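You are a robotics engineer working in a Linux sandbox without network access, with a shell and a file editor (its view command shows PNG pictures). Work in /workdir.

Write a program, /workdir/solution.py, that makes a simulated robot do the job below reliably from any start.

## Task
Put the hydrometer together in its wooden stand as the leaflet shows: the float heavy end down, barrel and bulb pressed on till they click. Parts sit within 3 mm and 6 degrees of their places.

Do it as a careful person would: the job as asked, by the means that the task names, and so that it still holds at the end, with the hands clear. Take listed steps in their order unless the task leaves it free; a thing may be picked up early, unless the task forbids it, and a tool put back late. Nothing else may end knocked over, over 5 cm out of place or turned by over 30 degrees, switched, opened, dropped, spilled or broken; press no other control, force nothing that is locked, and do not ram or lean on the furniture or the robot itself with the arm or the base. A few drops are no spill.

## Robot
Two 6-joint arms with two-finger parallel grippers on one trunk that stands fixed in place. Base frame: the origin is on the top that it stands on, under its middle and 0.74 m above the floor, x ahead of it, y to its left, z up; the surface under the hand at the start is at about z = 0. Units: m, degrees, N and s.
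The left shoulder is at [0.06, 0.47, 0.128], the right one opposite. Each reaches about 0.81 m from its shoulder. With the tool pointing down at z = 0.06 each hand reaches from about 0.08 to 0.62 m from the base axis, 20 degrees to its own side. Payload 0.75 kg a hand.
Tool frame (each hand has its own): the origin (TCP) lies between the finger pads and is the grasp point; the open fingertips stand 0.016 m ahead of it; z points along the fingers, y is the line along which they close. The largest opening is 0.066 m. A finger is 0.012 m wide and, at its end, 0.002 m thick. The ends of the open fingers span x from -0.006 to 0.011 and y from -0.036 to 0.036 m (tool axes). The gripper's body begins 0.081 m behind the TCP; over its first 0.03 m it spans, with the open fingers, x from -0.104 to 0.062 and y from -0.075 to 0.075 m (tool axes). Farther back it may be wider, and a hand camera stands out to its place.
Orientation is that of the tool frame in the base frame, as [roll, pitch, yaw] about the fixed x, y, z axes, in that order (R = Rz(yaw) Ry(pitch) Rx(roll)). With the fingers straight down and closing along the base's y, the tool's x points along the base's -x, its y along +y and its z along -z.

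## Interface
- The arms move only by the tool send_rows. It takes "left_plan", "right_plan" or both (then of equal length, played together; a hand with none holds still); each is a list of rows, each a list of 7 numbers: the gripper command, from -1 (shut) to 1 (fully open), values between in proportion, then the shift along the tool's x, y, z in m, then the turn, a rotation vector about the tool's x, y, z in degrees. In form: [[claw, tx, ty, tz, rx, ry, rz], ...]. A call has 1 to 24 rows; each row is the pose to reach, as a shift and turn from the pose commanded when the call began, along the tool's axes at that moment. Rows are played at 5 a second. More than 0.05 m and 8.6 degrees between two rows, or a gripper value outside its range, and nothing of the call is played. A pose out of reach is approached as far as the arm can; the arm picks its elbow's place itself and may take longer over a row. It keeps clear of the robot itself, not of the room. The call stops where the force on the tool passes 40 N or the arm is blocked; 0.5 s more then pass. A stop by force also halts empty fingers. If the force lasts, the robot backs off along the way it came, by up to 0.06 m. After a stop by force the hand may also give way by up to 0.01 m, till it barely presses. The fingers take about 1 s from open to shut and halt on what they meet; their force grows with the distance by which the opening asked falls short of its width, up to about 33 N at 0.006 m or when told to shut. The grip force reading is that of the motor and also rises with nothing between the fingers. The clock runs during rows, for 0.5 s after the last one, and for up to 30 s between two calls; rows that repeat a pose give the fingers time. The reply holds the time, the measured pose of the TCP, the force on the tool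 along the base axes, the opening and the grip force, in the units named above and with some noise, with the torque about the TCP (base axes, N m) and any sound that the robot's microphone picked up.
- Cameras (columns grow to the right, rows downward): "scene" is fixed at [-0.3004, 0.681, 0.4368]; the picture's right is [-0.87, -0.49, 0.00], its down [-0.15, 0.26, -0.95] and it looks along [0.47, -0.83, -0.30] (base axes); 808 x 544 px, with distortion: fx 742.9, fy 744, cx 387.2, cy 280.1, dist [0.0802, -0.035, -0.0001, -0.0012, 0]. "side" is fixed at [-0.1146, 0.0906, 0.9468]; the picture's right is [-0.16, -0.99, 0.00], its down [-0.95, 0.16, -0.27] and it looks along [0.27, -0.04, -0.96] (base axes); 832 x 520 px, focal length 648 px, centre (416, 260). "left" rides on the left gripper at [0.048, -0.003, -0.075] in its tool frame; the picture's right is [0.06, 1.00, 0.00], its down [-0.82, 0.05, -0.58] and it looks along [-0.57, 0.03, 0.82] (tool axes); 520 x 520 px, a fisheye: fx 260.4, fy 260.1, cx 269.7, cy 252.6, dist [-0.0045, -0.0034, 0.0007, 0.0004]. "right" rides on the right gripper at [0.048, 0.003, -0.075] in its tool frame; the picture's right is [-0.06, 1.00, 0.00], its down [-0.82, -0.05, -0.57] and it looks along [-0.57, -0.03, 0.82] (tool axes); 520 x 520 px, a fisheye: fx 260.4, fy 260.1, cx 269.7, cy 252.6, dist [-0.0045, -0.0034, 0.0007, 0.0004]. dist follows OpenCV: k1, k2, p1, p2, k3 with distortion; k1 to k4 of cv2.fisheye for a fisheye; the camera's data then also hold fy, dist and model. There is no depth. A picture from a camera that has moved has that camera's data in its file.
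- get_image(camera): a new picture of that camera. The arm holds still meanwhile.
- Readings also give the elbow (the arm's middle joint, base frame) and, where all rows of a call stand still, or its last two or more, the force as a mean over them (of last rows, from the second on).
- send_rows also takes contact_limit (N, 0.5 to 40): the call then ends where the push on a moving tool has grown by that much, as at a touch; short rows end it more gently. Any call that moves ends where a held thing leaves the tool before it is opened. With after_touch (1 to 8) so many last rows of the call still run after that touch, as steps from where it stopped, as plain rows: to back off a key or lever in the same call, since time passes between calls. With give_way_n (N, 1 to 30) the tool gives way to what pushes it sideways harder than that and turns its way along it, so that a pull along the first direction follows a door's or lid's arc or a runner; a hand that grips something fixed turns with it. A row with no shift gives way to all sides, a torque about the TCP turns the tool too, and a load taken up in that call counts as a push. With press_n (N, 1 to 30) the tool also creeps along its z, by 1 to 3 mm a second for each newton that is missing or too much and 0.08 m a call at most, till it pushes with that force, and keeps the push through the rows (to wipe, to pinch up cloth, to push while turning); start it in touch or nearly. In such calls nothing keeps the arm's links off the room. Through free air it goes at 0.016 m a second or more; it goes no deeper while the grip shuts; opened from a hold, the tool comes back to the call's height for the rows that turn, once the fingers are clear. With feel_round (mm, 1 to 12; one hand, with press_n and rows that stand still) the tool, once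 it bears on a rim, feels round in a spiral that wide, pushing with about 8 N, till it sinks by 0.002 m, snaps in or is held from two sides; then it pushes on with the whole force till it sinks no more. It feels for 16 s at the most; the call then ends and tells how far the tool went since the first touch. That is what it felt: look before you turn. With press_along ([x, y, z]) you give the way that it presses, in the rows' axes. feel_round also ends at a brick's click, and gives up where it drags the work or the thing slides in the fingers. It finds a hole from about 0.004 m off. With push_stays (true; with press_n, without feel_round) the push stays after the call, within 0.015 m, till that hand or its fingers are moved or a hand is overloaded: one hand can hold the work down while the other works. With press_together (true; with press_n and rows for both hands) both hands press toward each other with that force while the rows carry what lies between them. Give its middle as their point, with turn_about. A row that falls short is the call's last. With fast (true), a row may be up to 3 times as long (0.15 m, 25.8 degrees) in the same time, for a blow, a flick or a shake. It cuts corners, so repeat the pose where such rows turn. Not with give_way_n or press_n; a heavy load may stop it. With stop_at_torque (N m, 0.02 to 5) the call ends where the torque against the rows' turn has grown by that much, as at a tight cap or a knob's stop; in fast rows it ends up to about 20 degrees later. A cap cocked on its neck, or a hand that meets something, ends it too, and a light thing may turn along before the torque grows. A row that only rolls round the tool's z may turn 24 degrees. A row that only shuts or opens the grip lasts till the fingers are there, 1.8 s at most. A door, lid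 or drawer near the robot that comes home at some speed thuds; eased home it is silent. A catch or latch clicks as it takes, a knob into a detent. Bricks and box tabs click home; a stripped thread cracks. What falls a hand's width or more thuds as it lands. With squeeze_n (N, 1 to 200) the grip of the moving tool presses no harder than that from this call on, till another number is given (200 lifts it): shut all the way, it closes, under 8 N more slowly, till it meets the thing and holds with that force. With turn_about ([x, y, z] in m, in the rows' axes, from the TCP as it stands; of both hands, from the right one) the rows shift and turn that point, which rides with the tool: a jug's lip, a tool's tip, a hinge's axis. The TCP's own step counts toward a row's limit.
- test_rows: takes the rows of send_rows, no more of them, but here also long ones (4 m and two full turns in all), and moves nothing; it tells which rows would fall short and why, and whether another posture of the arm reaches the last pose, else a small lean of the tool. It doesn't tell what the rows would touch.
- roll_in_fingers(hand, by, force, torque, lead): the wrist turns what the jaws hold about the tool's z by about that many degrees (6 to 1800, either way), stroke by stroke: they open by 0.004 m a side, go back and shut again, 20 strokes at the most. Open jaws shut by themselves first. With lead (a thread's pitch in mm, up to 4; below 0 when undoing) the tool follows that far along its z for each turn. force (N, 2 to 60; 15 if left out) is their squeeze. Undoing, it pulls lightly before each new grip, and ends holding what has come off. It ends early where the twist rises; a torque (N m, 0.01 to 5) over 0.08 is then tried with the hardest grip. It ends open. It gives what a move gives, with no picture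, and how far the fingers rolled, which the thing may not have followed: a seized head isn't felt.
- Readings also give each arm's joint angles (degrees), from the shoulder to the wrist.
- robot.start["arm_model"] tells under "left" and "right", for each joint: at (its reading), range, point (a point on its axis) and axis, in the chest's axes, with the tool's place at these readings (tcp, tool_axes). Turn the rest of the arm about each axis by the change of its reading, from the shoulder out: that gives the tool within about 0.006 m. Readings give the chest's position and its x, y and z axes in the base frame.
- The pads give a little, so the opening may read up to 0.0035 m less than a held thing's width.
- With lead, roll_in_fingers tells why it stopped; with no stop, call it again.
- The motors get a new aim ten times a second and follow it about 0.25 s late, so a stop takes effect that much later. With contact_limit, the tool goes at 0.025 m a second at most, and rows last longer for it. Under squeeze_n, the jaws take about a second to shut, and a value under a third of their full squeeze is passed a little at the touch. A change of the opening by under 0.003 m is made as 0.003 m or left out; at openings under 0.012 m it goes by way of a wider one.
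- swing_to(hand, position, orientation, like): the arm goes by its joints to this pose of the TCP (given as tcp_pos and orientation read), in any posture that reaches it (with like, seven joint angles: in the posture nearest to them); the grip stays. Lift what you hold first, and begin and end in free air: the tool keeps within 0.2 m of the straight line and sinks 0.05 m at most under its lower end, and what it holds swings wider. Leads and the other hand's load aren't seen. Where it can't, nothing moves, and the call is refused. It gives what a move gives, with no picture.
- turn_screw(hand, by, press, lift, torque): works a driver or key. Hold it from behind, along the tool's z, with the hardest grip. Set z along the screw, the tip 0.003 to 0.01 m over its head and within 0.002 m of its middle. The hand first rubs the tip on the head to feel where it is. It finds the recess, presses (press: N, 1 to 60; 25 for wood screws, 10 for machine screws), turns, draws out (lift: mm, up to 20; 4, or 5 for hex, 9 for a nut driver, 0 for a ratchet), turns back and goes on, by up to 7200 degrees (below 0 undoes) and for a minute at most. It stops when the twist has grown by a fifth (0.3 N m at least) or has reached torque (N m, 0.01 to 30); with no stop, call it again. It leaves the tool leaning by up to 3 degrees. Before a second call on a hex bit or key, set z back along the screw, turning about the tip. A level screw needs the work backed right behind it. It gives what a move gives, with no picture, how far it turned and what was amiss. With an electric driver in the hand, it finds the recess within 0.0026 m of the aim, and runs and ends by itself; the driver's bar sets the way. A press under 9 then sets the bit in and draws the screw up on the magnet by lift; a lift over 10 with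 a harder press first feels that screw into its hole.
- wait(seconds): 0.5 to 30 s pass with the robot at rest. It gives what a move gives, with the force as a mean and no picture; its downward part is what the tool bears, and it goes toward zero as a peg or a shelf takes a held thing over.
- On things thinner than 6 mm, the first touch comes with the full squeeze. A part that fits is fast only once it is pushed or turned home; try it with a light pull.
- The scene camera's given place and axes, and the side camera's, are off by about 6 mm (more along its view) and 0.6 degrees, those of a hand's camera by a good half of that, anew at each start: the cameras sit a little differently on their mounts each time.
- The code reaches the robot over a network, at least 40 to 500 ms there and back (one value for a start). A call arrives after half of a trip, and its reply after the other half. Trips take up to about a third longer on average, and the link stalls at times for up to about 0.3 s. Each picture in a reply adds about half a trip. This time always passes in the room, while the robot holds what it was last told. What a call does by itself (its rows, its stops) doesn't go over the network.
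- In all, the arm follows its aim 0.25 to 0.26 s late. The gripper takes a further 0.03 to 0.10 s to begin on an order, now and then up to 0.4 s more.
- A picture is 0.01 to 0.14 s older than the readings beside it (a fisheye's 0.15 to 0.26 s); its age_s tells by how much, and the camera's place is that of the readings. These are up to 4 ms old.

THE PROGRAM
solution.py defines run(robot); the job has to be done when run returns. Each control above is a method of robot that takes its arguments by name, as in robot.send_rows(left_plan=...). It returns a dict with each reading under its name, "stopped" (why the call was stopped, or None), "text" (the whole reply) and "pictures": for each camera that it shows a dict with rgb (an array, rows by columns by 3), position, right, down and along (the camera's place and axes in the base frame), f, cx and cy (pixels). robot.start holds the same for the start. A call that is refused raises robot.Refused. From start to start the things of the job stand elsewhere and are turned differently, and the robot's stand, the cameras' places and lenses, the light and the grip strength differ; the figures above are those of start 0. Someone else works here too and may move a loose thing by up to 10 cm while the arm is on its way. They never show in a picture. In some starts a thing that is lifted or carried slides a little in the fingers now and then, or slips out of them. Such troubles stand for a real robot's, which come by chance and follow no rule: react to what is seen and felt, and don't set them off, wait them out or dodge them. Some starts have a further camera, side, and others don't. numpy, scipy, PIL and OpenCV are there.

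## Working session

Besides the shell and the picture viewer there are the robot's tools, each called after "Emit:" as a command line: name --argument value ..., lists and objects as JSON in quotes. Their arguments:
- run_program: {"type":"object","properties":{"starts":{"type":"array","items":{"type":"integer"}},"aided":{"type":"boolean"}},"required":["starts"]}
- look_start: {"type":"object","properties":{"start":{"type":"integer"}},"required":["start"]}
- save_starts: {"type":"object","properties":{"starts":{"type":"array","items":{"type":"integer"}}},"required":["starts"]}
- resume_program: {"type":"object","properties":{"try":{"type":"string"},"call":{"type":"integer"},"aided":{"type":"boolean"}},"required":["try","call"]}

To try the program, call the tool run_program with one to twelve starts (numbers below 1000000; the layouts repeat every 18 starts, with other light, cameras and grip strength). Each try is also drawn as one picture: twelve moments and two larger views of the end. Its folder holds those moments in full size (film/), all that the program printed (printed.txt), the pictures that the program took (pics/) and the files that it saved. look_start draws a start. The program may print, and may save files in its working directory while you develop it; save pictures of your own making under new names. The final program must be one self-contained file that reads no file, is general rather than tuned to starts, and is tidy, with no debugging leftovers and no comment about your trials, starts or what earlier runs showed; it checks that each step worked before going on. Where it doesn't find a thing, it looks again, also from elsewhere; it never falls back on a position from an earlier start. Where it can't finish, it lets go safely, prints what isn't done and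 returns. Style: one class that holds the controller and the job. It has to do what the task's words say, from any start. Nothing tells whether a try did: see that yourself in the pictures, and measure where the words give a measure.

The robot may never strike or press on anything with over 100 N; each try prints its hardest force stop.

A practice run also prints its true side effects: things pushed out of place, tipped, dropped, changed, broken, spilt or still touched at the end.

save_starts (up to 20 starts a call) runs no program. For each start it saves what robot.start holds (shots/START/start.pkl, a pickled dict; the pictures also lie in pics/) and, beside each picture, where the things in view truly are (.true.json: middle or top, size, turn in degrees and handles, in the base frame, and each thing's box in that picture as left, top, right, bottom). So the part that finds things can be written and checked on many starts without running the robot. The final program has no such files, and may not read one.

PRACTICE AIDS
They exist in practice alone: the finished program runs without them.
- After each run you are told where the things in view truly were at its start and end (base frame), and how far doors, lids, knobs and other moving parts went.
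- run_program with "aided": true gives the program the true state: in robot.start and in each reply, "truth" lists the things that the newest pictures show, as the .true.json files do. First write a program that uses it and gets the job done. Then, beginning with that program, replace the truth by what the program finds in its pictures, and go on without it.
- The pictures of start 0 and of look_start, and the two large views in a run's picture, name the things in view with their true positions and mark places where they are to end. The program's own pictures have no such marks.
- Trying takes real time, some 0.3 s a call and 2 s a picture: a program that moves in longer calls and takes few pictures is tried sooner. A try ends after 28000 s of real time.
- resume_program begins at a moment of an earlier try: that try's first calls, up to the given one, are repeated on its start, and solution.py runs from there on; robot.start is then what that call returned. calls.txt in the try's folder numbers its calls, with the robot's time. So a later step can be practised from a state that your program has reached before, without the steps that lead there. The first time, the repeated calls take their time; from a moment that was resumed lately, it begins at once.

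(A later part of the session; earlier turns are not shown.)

```bash
cd /workdir; ls; wc -l src/*.py
```

```text
backups
dev
pics
runs
shots
solution.py
src
start0
v
  159 src/a_geometry.py
  169 src/b_shapes.py
  175 src/c_vision.py
  560 src/d_class.py
  476 src/e_job.py
    4 src/f_run.py
 1543 total
```

```bash
cd /workdir; cat src/a_geometry.py src/b_shapes.py
```

```text
"""Assembles the hydrometer in its stand: nozzle, barrel, collar, float, bulb.

The hand cameras are the only source of places. Outlines of simple models are fitted to each picture, and one
Kalman filter holds the poses of all things together with the errors of the arms and of the camera mounts.
Lengths are in metres and angles in radians, except in the shape tables, which are in millimetres.
"""
import itertools
from functools import partial
from types import SimpleNamespace as Record

import cv2
import numpy as np
from scipy.spatial.transform import Rotation

MM, DEG = 1e-3, np.pi / 180
X, Y, Z = 0, 1, 2


# ---------------------------------------------------------------- rigid frames (all take stacks of frames)

def frame(rotation, place=(0, 0, 0)):
    rotation, place = np.asarray(rotation), np.asarray(place)
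    result = np.zeros(np.broadcast_shapes(rotation.shape[:-2], place.shape[:-1]) + (4, 4))
    result[..., :3, :3], result[..., :3, 3], result[..., 3, 3] = rotation, place, 1
    return result


def shift(x, y, z):
    return frame(np.eye(3), np.stack(np.broadcast_arrays(x, y, z), -1))


def turn(axis, angle):
    result = np.tile(np.eye(4), np.shape(angle) + (1, 1))
    i, j = (axis + 1) % 3, (axis + 2) % 3
    result[..., i, i] = result[..., j, j] = np.cos(angle)
    result[..., j, i], result[..., i, j] = np.sin(angle), -np.sin(angle)
    return result


def twist(step):
    """The frame reached by a shift and a rotation vector."""
    step = np.array(step, float)
    rotation = Rotation.from_rotvec(step[..., 3:].reshape(-1, 3)).as_matrix()
    return frame(rotation.reshape(step.shape[:-1] + (3, 3)), step[..., :3])


def untwist(pose):
    rotation = Rotation.from_matrix(pose[..., :3, :3].reshape(-1, 3, 3)).as_rotvec()
    return np.concatenate([pose[..., :3, 3], rotation.reshape(pose.shape[:-2] + (3,))], -1)


def inverse(pose):
    back = pose[..., :3, :3].swapaxes(-1, -2)
    return frame(back, -(back @ pose[..., :3, 3:])[..., 0])


def apply(pose, points):
    return points @ pose[..., :3, :3].swapaxes(-1, -2) + pose[..., None, :3, 3]


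def length(vectors):
    return np.sqrt((vectors * vectors).sum(-1))


def unit(vectors):
    return vectors / (length(vectors)[..., None] + 1e-12)


def swung(pose, direction):
    """A frame's axes after the least turn that lays its z axis along a direction."""
    return Rotation.align_vectors([direction], [pose[:3, Z]])[0].as_matrix() @ pose[:3, :3]


def spread(*sizes):
    """Six sizes of a small motion, from three in millimetres and three in degrees."""
    return np.array(sizes) * [MM, MM, MM, DEG, DEG, DEG]


def pointing(azimuth, lean):
    """Tool axes with the fingers leaning from straight down toward an azimuth, the camera on the low side."""
    return turn(Z, azimuth) @ turn(Y, np.pi - lean)


# ---------------------------------------------------------------- the arms

SIDE = {'left': 1, 'right': -1}
UPPER_ARM, ELBOW_OFFSET, FOREARM, HAND = .3, .05955, .3, .1998
OPENING, PAD_GIVE = .066, .06 * MM
STIFFNESS = np.array([130, 220, 260, 55, 150, 30])
FRICTION = np.array([.15, .6, .4, .25, .25, .15]) * DEG
OFFSET, PLAY, BASE, LINKS, MOUNT = slice(0, 6), slice(6, 12), slice(12, 18), slice(18, 21), slice(21, 27)
ARM_DOUBT = np.r_[np.array([1, 1, 1, 2, 2.5, 3.5]) * DEG, np.array([.08, .08, .1, .15, .15, .15]) * DEG,
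                  spread(5, 4, 4, .4, .4, 0), np.ones(3) * MM, spread(3.5, 3.5, 3.5, .25, .25, .25)]
NO_ERROR = np.zeros(len(ARM_DOUBT))


def joint_frames(hand, angles, error=NO_ERROR):
    """Frames of the waist, shoulder, elbow, forearm roll, wrist pitch and tool."""
    q = np.moveaxis(angles + error[..., OFFSET] + error[..., PLAY], -1, 0)
    upper, fore, last = np.moveaxis(error[..., LINKS], -1, 0)
    waist = shift(.06, .47 * SIDE[hand], .128) @ twist(error[..., BASE]) @ turn(Z, q[0])
    shoulder = waist @ turn(Y, q[1])
    elbow = shoulder @ shift(ELBOW_OFFSET, 0, UPPER_ARM + upper) @ turn(Y, q[2])
    roll = elbow @ shift(0, 0, FOREARM + fore) @ turn(Z, q[3])
    pitch = roll @ turn(Y, q[4])
    return waist, shoulder, elbow, roll, pitch, pitch @ turn(Z, q[5]) @ shift(0, 0, HAND + last)


def tool_frame(hand, angles, error=NO_ERROR):
    return joint_frames(hand, angles, error)[-1]


def jacobian(hand, angles):
    """Motion of the tool, in base axes, for a turn of each joint."""
    frames = joint_frames(hand, angles)
    axes = np.array([pose[:3, axis] for pose, axis in zip(frames, (Z, Y, Y, Z, Y, Z))])
    levers = frames[-1][:3, 3] - np.array([pose[:3, 3] for pose in frames])
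    return np.c_[np.cross(axes, levers), axes].T


def ideal_angles(hand, tool):
    wrist = tool[..., :3, 3] - HAND * tool[..., :3, Z] - [.06, .47 * SIDE[hand], .128]
    upper, crook = np.hypot(UPPER_ARM, ELBOW_OFFSET), np.arctan2(ELBOW_OFFSET, UPPER_ARM)
    bend = np.arccos(np.clip((length(wrist) ** 2 - upper ** 2 - FOREARM ** 2) / (2 * upper * FOREARM), -1, 1))
    waist = np.arctan2(wrist[..., Y], wrist[..., X])
    shoulder = (np.arctan2(length(wrist[..., :2]), wrist[..., Z]) - crook
                - np.arctan2(FOREARM * np.sin(bend), upper + FOREARM * np.cos(bend)))
    rest = turn(Y, -shoulder - bend - crook) @ turn(Z, -waist) @ tool
    return np.stack([waist, shoulder, bend + crook, np.arctan2(rest[..., 1, 2], rest[..., 0, 2]),
                     np.arccos(np.clip(rest[..., 2, 2], -1, 1)), np.arctan2(rest[..., 2, 1], -rest[..., 2, 0])], -1)


def joint_room(hand, angles):
    """How far the joint nearest to the end of its useful range is from it."""
    q = angles * [-SIDE[hand], 1, 1, 1, 1, 1]
    low, high = np.array([[-25, -60, 22, -150, 15, -170], [75.5, 68, 165, 150, 123, 170]]) * DEG
    return np.minimum(q - low, high - q).min(-1)


def along(start, end, count):
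    return np.linspace(start, end, count) * MM


def finger_balls(opening):
    """Balls (x, y, z, radius) on the skin of both fingers, in tool axes."""
    cuts = np.array([[-1.5, 8.5, 2, 16.5], [-4.5, 10, 5.5, 8], [-7.5, 11.5, 9, 0], [-12, 14, 14, -12],
                     [-16, 17, 20, -25], [-22, 30, 30, -40], [-28, 38, 42, -55], [-32, 40, 44, -70]]) * MM
    return np.array([(x, side * (opening / 2 + y), z, 1.5 * MM) for low, high, thick, z in cuts
                     for x in (low, (low + high) / 2, high) for y in (0, thick) for side in (-1, 1)])


HAND_BALLS = np.concatenate([
    along((-22, -68, -94, 20), (-22, 68, -94, 20), 7), along((15, -68, -94, 20), (15, 68, -94, 20), 7),
    along((50, 0, -80, 22), (45, 0, -105, 22), 2), along((0, 0, -130, 48), (0, 0, -215, 48), 4),
    along((-55, 0, -140, 35), (-100, 0, -125, 40), 3)])
FOREARM_BALLS = np.r_[along((0, 0, 40, 45), (0, 0, 290, 38), 7), along((0, -35, -10, 45), (0, 35, -10, 45), 2)]
UPPER_ARM_BALLS = along((0, 0, 150, 35), (0, 0, 300, 40), 3)
FINGER_OUTLINE = np.array([[16.62, 19.6, -25], [7.91, 2.12, 17.27], [8.33, .17, 16.36], [-1.46, .01, 16.05],
                           [-21.12, 5.41, -39]]) * MM


# ---------------------------------------------------------------- shapes of the things

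OTHER, TABLE, WOOD, WHITE, DARK, RED, YELLOW, BLUE, GLASS, GREEN, OCHRE, PLAIN = range(12)
AROUND = np.arange(36) * 10 * DEG


def circle(radius, x=0):
    return np.c_[np.cos(AROUND) * radius + x, np.sin(AROUND) * radius]


def polygon(corners, x=0):
    corners = np.array(corners, float)
    steps = np.arange(0, 1, len(corners) / len(AROUND))[:len(AROUND) // len(corners), None]
    return np.concatenate([a + (b - a) * steps for a, b in zip(corners, np.roll(corners, -1, 0))]) + [x, 0]


def loft(*rings):
    """A closed surface through rings (outline, height, paint up to the next ring): up the outside, then inward."""
    points, paints = [], []
    for (outline, height, paint), (next_outline, next_height, _) in zip(rings, rings[1:]):
        a, b = np.c_[outline, np.full(len(AROUND), height)], np.c_[next_outline, np.full(len(AROUND), next_height)]
        count = int(length(b - a).min() // 16) + 1
        points += list(np.linspace(a, b, count + 1)[:-1])
        paints += [paint] * count
    return Record(points=np.array(points + [b]) * MM, paints=np.array(paints))


def lathe(*profile, x=0):
    return loft(*[(circle(radius, x), height, paint) for radius, height, paint in profile])


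def block(width, depth, low, high, paint, x=0, hole=0):
    """Only the top has a dependable colour; the sides may be lit or in shade."""
    edge = polygon(np.array([(1, -1), (1, 1), (-1, 1), (-1, -1)]) * (width / 2, depth / 2), x)
    rings = [(edge, low, PLAIN), (edge, high, paint), (np.roll(circle(hole, x), 4, 0), high, PLAIN)]
    return loft(*rings, *[(circle(0, x), high - .01, PLAIN)] * bool(hole))


def box(width, depth, low, high, x=0, y=0):
    return Record(pose=shift(x * MM, y * MM, (low + high) / 2 * MM), round=False,
                  half=np.array([width, depth, high - low]) / 2 * MM)


def drum(radius, low, high, x=0, y=0):
    return Record(pose=shift(x * MM, y * MM, (low + high) / 2 * MM), round=True,
                  half=np.array([radius, (high - low) / 2]) * MM)


def placed(pose, solids):
    return [Record(pose=pose @ solid.pose, round=solid.round, half=solid.half) for solid in solids]


def distance(solids, points):
    """Signed distance of points from the nearest of the solids."""
    nearest = np.full(points.shape[:-1], np.inf, np.float32)
    for solid in solids:
        back = inverse(solid.pose).astype(np.float32)
        x, y, z = np.abs(back[:3, :3] @ points.reshape(-1, 3).T.astype(np.float32) + back[:3, 3:])
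        beyond = np.array([np.hypot(x, y), z] if solid.round else [x, y, z]) - solid.half[:, None].astype(np.float32)
        away = np.sqrt((np.maximum(beyond, 0) ** 2).sum(0)) + np.minimum(beyond.max(0), 0)
        nearest = np.minimum(nearest, away.reshape(nearest.shape))
    return nearest


def squashed(shape, direction, factor):
    """A soft thing as it looks between the fingers."""
    meshes = [Record(points=mesh.points + (factor - 1) * (mesh.points @ direction)[..., None] * direction,
                     paints=mesh.paints) for mesh in shape.meshes]
    return Record(**{**vars(shape), 'meshes': meshes})


HEXAGON = polygon(circle(23.1)[::6])
LINES = [ring for z in (81, 91, 101) for ring in ((13.4, z - .6, BLUE), (13.4, z + .6, GLASS))]
BALL = [(25 * np.cos(a), 45 + 27 * np.sin(a), RED) for a in np.arange(-20, 91, 10) * DEG]
STEM = (7, 50, PLAIN), (2.9, 56.5, GREEN), (2.9, 69.3, PLAIN), (2.9, 82.3, RED), (2.9, 95, PLAIN), (0, 95, PLAIN)
WHOLE_FLOAT = lathe((0, 0, PLAIN), (6.8, 4, DARK), (7, 15, PLAIN), *STEM)
SHEET_SLOPE = 62 * DEG
SHEET = block(420, 300, -2, 0, WHITE)
SHEET_POSE = turn(X, SHEET_SLOPE) @ shift(0, .15, 0)
ON_SHEET = apply(turn(X, SHEET_SLOPE), np.array([(x, y, 0) for x in along(-198, 198, 8) for y in along(12, 150, 3)]))
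OFF_SHEET = np.r_[along((-198, -12, 0), (198, -12, 0), 8), along((225, 0, 0), (225, 60, 0), 3),
                  along((-225, 0, 0), (-225, 60, 0), 3)]
MODELS = {
    'stand': Record(paint=WOOD, meshes=[block(120, 70, 0, 8, WOOD), block(60, 60, 8, 45, WOOD, hole=5.85)],
                    solids=[box(120, 70, 0, 8), box(60, 60, 0, 45)]),
    'short rack': Record(paint=WHITE, meshes=[block(170, 80, 0, 8, WHITE)],
                         solids=[box(170, 80, 0, 8), box(40, 40, 0, 46, 45), box(40, 40, 0, 46, -45)]),
    'long rack': Record(paint=WHITE, meshes=[block(240, 80, 0, 8, WHITE)],
                        solids=[box(240, 80, 0, 8), box(40, 40, 0, 41, 85), box(40, 40, 0, 41, -85)]),
    'leaflet': Record(paint=WHITE, solids=placed(SHEET_POSE, [box(460, 320, -40, 10)]) + [box(450, 110, 0, 170, y=150)],
                      meshes=[Record(points=apply(SHEET_POSE, SHEET.points), paints=SHEET.paints)]),
    'nozzle': Record(paint=DARK, solids=[drum(5.5, 0, 35), drum(16, 35, 47), drum(10, 47, 59)], meshes=[lathe(
        (0, 0, DARK), (2.5, 0, DARK), (5.45, 14.5, DARK), (5.45, 35, DARK), (16, 35, DARK), (16, 47, DARK),
        (10, 47, DARK), (10, 56.3, DARK), (8, 59, DARK), (0, 59, DARK))]),
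    'barrel': Record(paint=BLUE, solids=[drum(13.5, 0, 135)], meshes=[lathe(
        (0, 0, GLASS), (13.3, 0, GLASS), *LINES, (13.5, 108.7, BLUE), (13.5, 113.5, GLASS), (13.3, 116, GLASS),
        (11.3, 120.5, GLASS), (11.3, 135, GLASS), (0, 135, GLASS))]),
    'collar': Record(paint=YELLOW, solids=[drum(21, 0, 14)], meshes=[loft(
        (circle(14.2), 0, YELLOW), (HEXAGON, 0, OCHRE), (HEXAGON, 14, YELLOW), (circle(14.2), 14, OCHRE),
        (circle(14.2), 0, OCHRE))]),
    'float': Record(paint=RED, solids=[drum(7, 0, 54), drum(3, 54, 95)],
                    meshes=[lathe((0, 0, PLAIN), (7, 4, PLAIN), *STEM)]),
    'bulb': Record(paint=RED, solids=[drum(15.5, 0, 25), drum(23, 25, 70)], meshes=[lathe(
        (0, 0, RED), (15.4, 0, RED), (15.5, 16, RED), (16.5, 20, RED), (19.5, 25, RED), (22.3, 31, RED), *BALL)]),
}
for number, shape in enumerate(MODELS.values()):
    shape.label = 16 * (number + 1)
FIXTURES = ('stand', 'long rack', 'short rack')
PARTS = ('nozzle', 'barrel', 'collar', 'float', 'bulb')
MAST = ([drum(50, 0, 55), drum(45, 0, 105), box(240, 300, 540, 800, -130)]
        + placed(shift(0, 0, .09) @ turn(Y, -14 * DEG), [drum(26, 0, 560)]))
ARM_FEET = [solid for y in (470, -470) for solid in (drum(106, 0, 82, 60, y), drum(62, 0, 170, 60, y),
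                                                     box(130, 100, 0, 70, -75, y))]
ROOM = [box(3000, 3000, -200, 0), box(3000, 200, 0, 2000, y=700), box(3000, 200, 0, 2000, y=-700),
        box(200, 3000, 0, 2000, x=740), box(200, 3000, 0, 2000, x=-420)]
HEADROOM = box(3000, 3000, 0, 150)
WORKPLACE = np.array([[-.08, -.46], [.46, .46]])


# ---------------------------------------------------------------- how each thing may be found lying about

def rest(tilt=0, height=0, turns=1, period=360, wobble=0, spin=0):
    """An attitude on a level surface, and the headings at which to try it."""
    pose = shift(0, 0, height * MM) @ turn(Y, tilt * DEG) @ turn(Z, spin * DEG)
    return Record(poses=turn(Z, np.arange(turns) * period / turns * DEG) @ pose, wobble=wobble)


def sign(mark, area, *rests):
    """The middle and the area (mm, square mm) of the patch of paint that gives a thing away."""
    return Record(mark=np.array([mark]) * MM, area=area * MM ** 2, rests=rests)


SIGNS = {
    'stand': sign((0, 0, 22), 9000, rest(turns=6, period=180)),
    'short rack': sign((0, 0, 12), 14000, rest(turns=6, period=180)),
    'long rack': sign((0, 0, 10), 19000, rest(turns=6, period=180)),
    'nozzle': sign((0, 0, 40), 900, rest(wobble=1), rest(69, 2.3, 10, wobble=8), rest(95, 20, 10, wobble=10)),
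    'barrel': sign((0, 0, 110), 130, rest(wobble=1.5), rest(90, 13.4, 12, wobble=1.5)),
    'collar': sign((0, 0, 7), 1000, rest(0, 0, 2, 60, 1), rest(17, 6.5, 6, wobble=7), rest(17, 6.5, 6, wobble=7, spin=30)),
    'float': sign((0, 0, 89), 40, rest(wobble=2), rest(90, 7, 12, wobble=3)),
    'bulb': sign((0, 0, 40), 2500, rest(78, 15.5, 10, wobble=3), rest(wobble=1)),
}


# ---------------------------------------------------------------- how each part is taken and where it goes

def step(host, entry, release, seat, width, grips, lift, lean, squeeze):
    """Heights on the host at which the part's foot enters, is let go or pressed, and sits, and how it is gripped."""
    grips = [Record(height=height * MM, pad=shift(2.5 * MM, 0, depth * MM)) for height, depth in grips]
    return Record(host=host, entry=entry * MM, release=release * MM, seat=seat * MM, width=width * MM, grips=grips,
                  lift=lift * MM, lean=lean * DEG, squeeze=squeeze)


STEPS = {
    'nozzle': step('stand', 45, 13, 10, 32, [(43, 10)], 30, 25, 8),
    'barrel': step('nozzle', 59, 57, 47, 22.6, [(129, 11)], 55, 20, 200),
    'collar': step('barrel', 135, 62, 0, 42, [(9, 11), (11, 11)], 30, 30, 3),
    'float': step('barrel', 135, 59, 12, 6, [(88, 10)], 45, 25, 15),
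    'bulb': step('barrel', 135, 130, 120, 50, [(46, 8), (46, 12)], 35, 45, 200),
}
SOFT, SNAPPING = ('nozzle', 'collar', 'bulb'), ('barrel', 'bulb')
RACKS = {'barrel': 'short rack', 'float': 'long rack'}
SLIDE, WOBBLE = spread(5, .5, 5, 1, 10, 1), spread(.4, .4, .3, 1.5, 1.5, 0)
PECKS = np.array([(0, 0), (0, 0), (1, 0), (-1, 0), (0, 0), (0, .7), (0, -.7), (1.8, 0), (-1.8, 0), (0, 0)]) * MM
HOOK_TILT = 20 * DEG
HOOK = ((5, 18, 1), (5, 9, 1), (3.5, 3.5, 1), (-2.5, 2, 1), (-2.5, -2.5, .8), (-2, -4, .5), (-1, -6, .25), (0, -8, 0))
AWKWARD, UPRIGHT = 7, 1.5 * MM
```

```bash
cd /workdir; cat src/c_vision.py
```

```text
# ---------------------------------------------------------------- pictures

TABLE_COLOUR = np.array([103., 120., 106.])
CONTRAST = np.zeros((PLAIN + 1, 3), np.float32)
CONTRAST[[WOOD, WHITE, DARK, RED]] = (1, -.5, -.2), (.5, -.4, .5), (-.2, -.4, -.2), (1, -1, 0)
CONTRAST[[YELLOW, OCHRE, BLUE, GREEN]] = (.6, .1, -.5), (.1, -.1, -.7), (-.7, -.4, .5), (-.6, .2, -.4)
UNSEEN = 255
EDGE_BIAS, THROUGH_GLASS = .5, 2.5


def camera_frame(picture):
    left, _, right = np.linalg.svd(np.array([picture['right'], picture['down'], picture['along']]).T)
    return frame(left @ right, picture['position'])


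def lens_radius(picture, angle):
    square = np.minimum(angle * angle, 2)
    k = picture['dist']
    return angle * (1 + square * (k[0] + square * (k[1] + square * (k[2] + square * k[3]))))


def project(picture, points):
    radius = length(points[..., :2]) + 1e-12
    scale = lens_radius(picture, np.arctan2(radius, points[..., Z])) / radius
    return points[..., :2] * scale[..., None] * (picture['f'], picture['fy']) + (picture['cx'], picture['cy'])


def sight_lines(picture, pixels):
    flat = (pixels - np.array([picture['cx'], picture['cy']])) / (picture['f'], picture['fy'])
    angle = radius = length(flat)[..., None] + 1e-9
    for _ in range(3):
        angle = angle + radius - lens_radius(picture, angle)
    return np.concatenate([flat / radius * np.sin(angle), np.cos(angle)], -1)


def lookup(labels, pixels):
    column, row = np.moveaxis(np.rint(pixels).astype(int), -1, 0)
    height, width = labels.shape
    inside = (column > 1) & (row > 1) & (column < width - 2) & (row < height - 2)
    return np.where(inside, labels[row * inside, column * inside], UNSEEN)


def paints_of(image):
    """The paint that each pixel shows, in an image balanced to the colour of the table."""
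    smooth = cv2.GaussianBlur(image, (0, 0), .9) + 1
    red, blue = np.log(smooth[..., 0] / smooth[..., 1]), np.log(smooth[..., 2] / smooth[..., 1])
    paints = np.full(red.shape, OTHER, np.uint8)
    paints[(red + blue < -.14) & (red < -.04) & (blue > -.3)] = TABLE
    paints[(red + blue >= -.14) & (red > -.09) & (red < .12) & (blue < .1) & (smooth[..., 1] > 85)] = WHITE
    paints[(red > .14) & (blue < -.22)] = WOOD
    paints[(red > .05) & (blue < -.4 - .7 * red)] = YELLOW
    paints[(red > .55) & (blue > -.4)] = RED
    paints[(blue > .15) & (red < -.1)] = BLUE
    paints[(red < -.4) & (blue < -.15)] = GREEN
    paints[smooth.max(-1) < 52] = DARK
    return paints


def facets(mesh, pose):
    """Corners, centres and visibility of a mesh's facets, in camera axes."""
    this = apply(pose, mesh.points)
    following = np.roll(this, -1, 1)
    centres = (this[:-1] + this[1:] + following[:-1] + following[1:]) / 4
    facing = (np.cross(following[:-1] - this[1:], following[1:] - this[:-1]) * centres).sum(-1) < 0
    return this, following, centres, facing


def drawing(picture, shape, pose):
    """Pixel corners, distances and labels of the facets that face the camera."""
    corners, depths, labels = [], [], []
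    for mesh in shape.meshes:
        this, _, centres, facing = facets(mesh, pose)
        facing &= unit(centres)[..., Z] > .3
        a = np.rint(project(picture, this) * 16).astype(np.int32)
        b = np.roll(a, -1, 1)
        corners.append(np.stack([a[:-1], b[:-1], b[1:], a[1:]], 2)[facing])
        beneath = shape.paint in (WOOD, WHITE) and mesh is shape.meshes[0]
        depths.append(length(centres)[facing] + beneath)
        labels.append(shape.label + mesh.paints[np.nonzero(facing)[0]])
    return [np.concatenate(column) for column in (corners, depths, labels)]


def render(hidden, drawings):
    corners, depths, labels = (np.concatenate(column) for column in zip(*drawings))
    canvas = np.zeros(hidden.shape, np.uint8)
    order = np.argsort(-depths)
    for quad, value in zip(corners[order], labels[order].tolist()):
        cv2.fillConvexPoly(canvas, quad, value, cv2.LINE_8, 4)
    canvas[hidden] = UNSEEN
    return canvas


def edge_points(picture, pose, starts, ends, inner, paints):
    """Points spaced along edges given in camera axes, with the outward normal of each in the picture."""
    span = length(project(picture, ends) - project(picture, starts)) / 3
    counts = np.where(span > .02, np.clip(np.ceil(span), 1, 40), 0).astype(int)
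    edge = np.repeat(np.arange(len(counts)), counts)
    share = (np.arange(len(edge)) - np.repeat(np.cumsum(counts) - counts, counts) + .5) / counts[edge]
    points = starts[edge] + (ends - starts)[edge] * share[:, None]
    pixels = project(picture, points)
    normals = unit(project(picture, points + (ends - starts)[edge] * .01) - pixels)[:, ::-1] * (1, -1)
    inward = project(picture, points + (inner[edge] - points) * .01) - pixels
    normals *= -np.sign((inward * normals).sum(1))[:, None]
    return Record(points=apply(inverse(pose), points), pixels=pixels, normals=normals, paints=paints[edge],
                  weights=np.minimum(span[edge] / counts[edge], 1))


def outline(picture, shape, pose):
    """Points on a thing's silhouette and on the borders between its paints."""
    edges = []
    for mesh in shape.meshes:
        this, following, centres, facing = facets(mesh, pose)
        paints = np.broadcast_to(mesh.paints[:, None], facing.shape)
        shown = np.pad(paints * facing, ((1, 1), (0, 0)))
        below, above = ((shown[1:-1] != beside) & (beside != BLUE) for beside in (shown[:-2], shown[2:]))
        for border, starts, ends in ((below, this[:-1], following[:-1]), (above, this[1:], following[1:]),
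                                     (~np.roll(facing, 1, 1), this[:-1], this[1:]),
                                     (~np.roll(facing, -1, 1), following[:-1], following[1:])):
            border = border & facing & (paints != PLAIN)
            edges.append((starts[border], ends[border], centres[border], paints[border]))
    return edge_points(picture, pose, *(np.concatenate(column) for column in zip(*edges)))


def subset(edges, chosen):
    return Record(**{key: value[chosen] for key, value in vars(edges).items()})


def finger_corners(opening):
    return np.array([(FINGER_OUTLINE + (0, opening / 2, 0)) * (1, side, 1) for side in (-1, 1)])


def finger_outline(picture, pose, opening):
    corners = apply(pose, finger_corners(opening))
    inner = np.repeat(corners[:, [0, 2, 4]].mean(1), 4, 0)
    return edge_points(picture, pose, corners[:, :-1].reshape(-1, 3), corners[:, 1:].reshape(-1, 3), inner,
                       np.full(8, DARK))


def finger_mask(picture, pose, opening):
    height, width = picture['rgb'].shape[:2]
    mask = np.zeros((height, width), np.uint8)
    for corners, far in zip(apply(pose, finger_corners(opening)), (-1000, 1000)):
        line = project(picture, np.linspace(corners[:-1], corners[1:], 8, axis=1).reshape(-1, 3))
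        foot = line[-1] + 300 * unit(line[-1] - line[-2])
        shape = np.r_[[(far, line[0, 1] - 8), line[0] - (0, 8)], line[2:], [foot, (far, foot[1])]]
        cv2.fillPoly(mask, [np.rint(shape).astype(np.int32)], 1)
    mask[int(.86 * height):] = 1
    return cv2.dilate(mask, np.ones((5, 5))) > 0


def find_edges(image, pixels, normals, paints, reach):
    """Offset along each normal of the nearest clear step from the given paint to anything else, and its strength."""
    steps = np.arange(-reach - 2.5, reach + 2.6, .5)
    across = normals[:, None, None, ::-1] * (1, -1) * np.array([-1, 0, 1])[:, None]
    spots = (pixels[:, None, None] + normals[:, None, None] * steps[:, None, None] + across).astype(np.float32)
    spots = spots.reshape(len(pixels), -1, 2)
    colours = cv2.remap(image, spots[..., 0], spots[..., 1], cv2.INTER_LINEAR, borderMode=cv2.BORDER_REPLICATE)
    profile = colours.reshape(len(pixels), len(steps), 3, 3).mean(2)
    change = (profile[:, :-4] + profile[:, 1:-3] - profile[:, 3:-1] - profile[:, 4:]) / 2
    slope = np.where(paints[:, None] == GLASS, np.minimum(length(change), 7 + .05 * length(change)),
                     (change * CONTRAST[paints][:, None]).sum(-1))
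    before, at, after, steps = slope[:, :-2], slope[:, 1:-1], slope[:, 2:], steps[3:-3]
    peaks = (at >= before) & (at > after)
    best = np.argmax(peaks * np.minimum(at, 25 + .1 * at) * np.exp(-.5 * (steps / reach) ** 2), 1)
    before, at, after, peaks = (values[np.arange(len(best)), best] for values in (before, at, after, peaks))
    return steps[best] + peaks * .25 * (before - after) / np.minimum(before - 2 * at + after, -1e-6), at * peaks


def pixel_slopes(picture, pose, points):
    """Pixels of a thing's points, and how they move when the thing moves along and about its own axes."""
    pixels = project(picture, apply(pose, points))
    moved = project(picture, apply(pose @ twist(np.eye(6) * 1e-6), points))
    return pixels, np.moveaxis(moved - pixels, 0, -1) * 1e6
```

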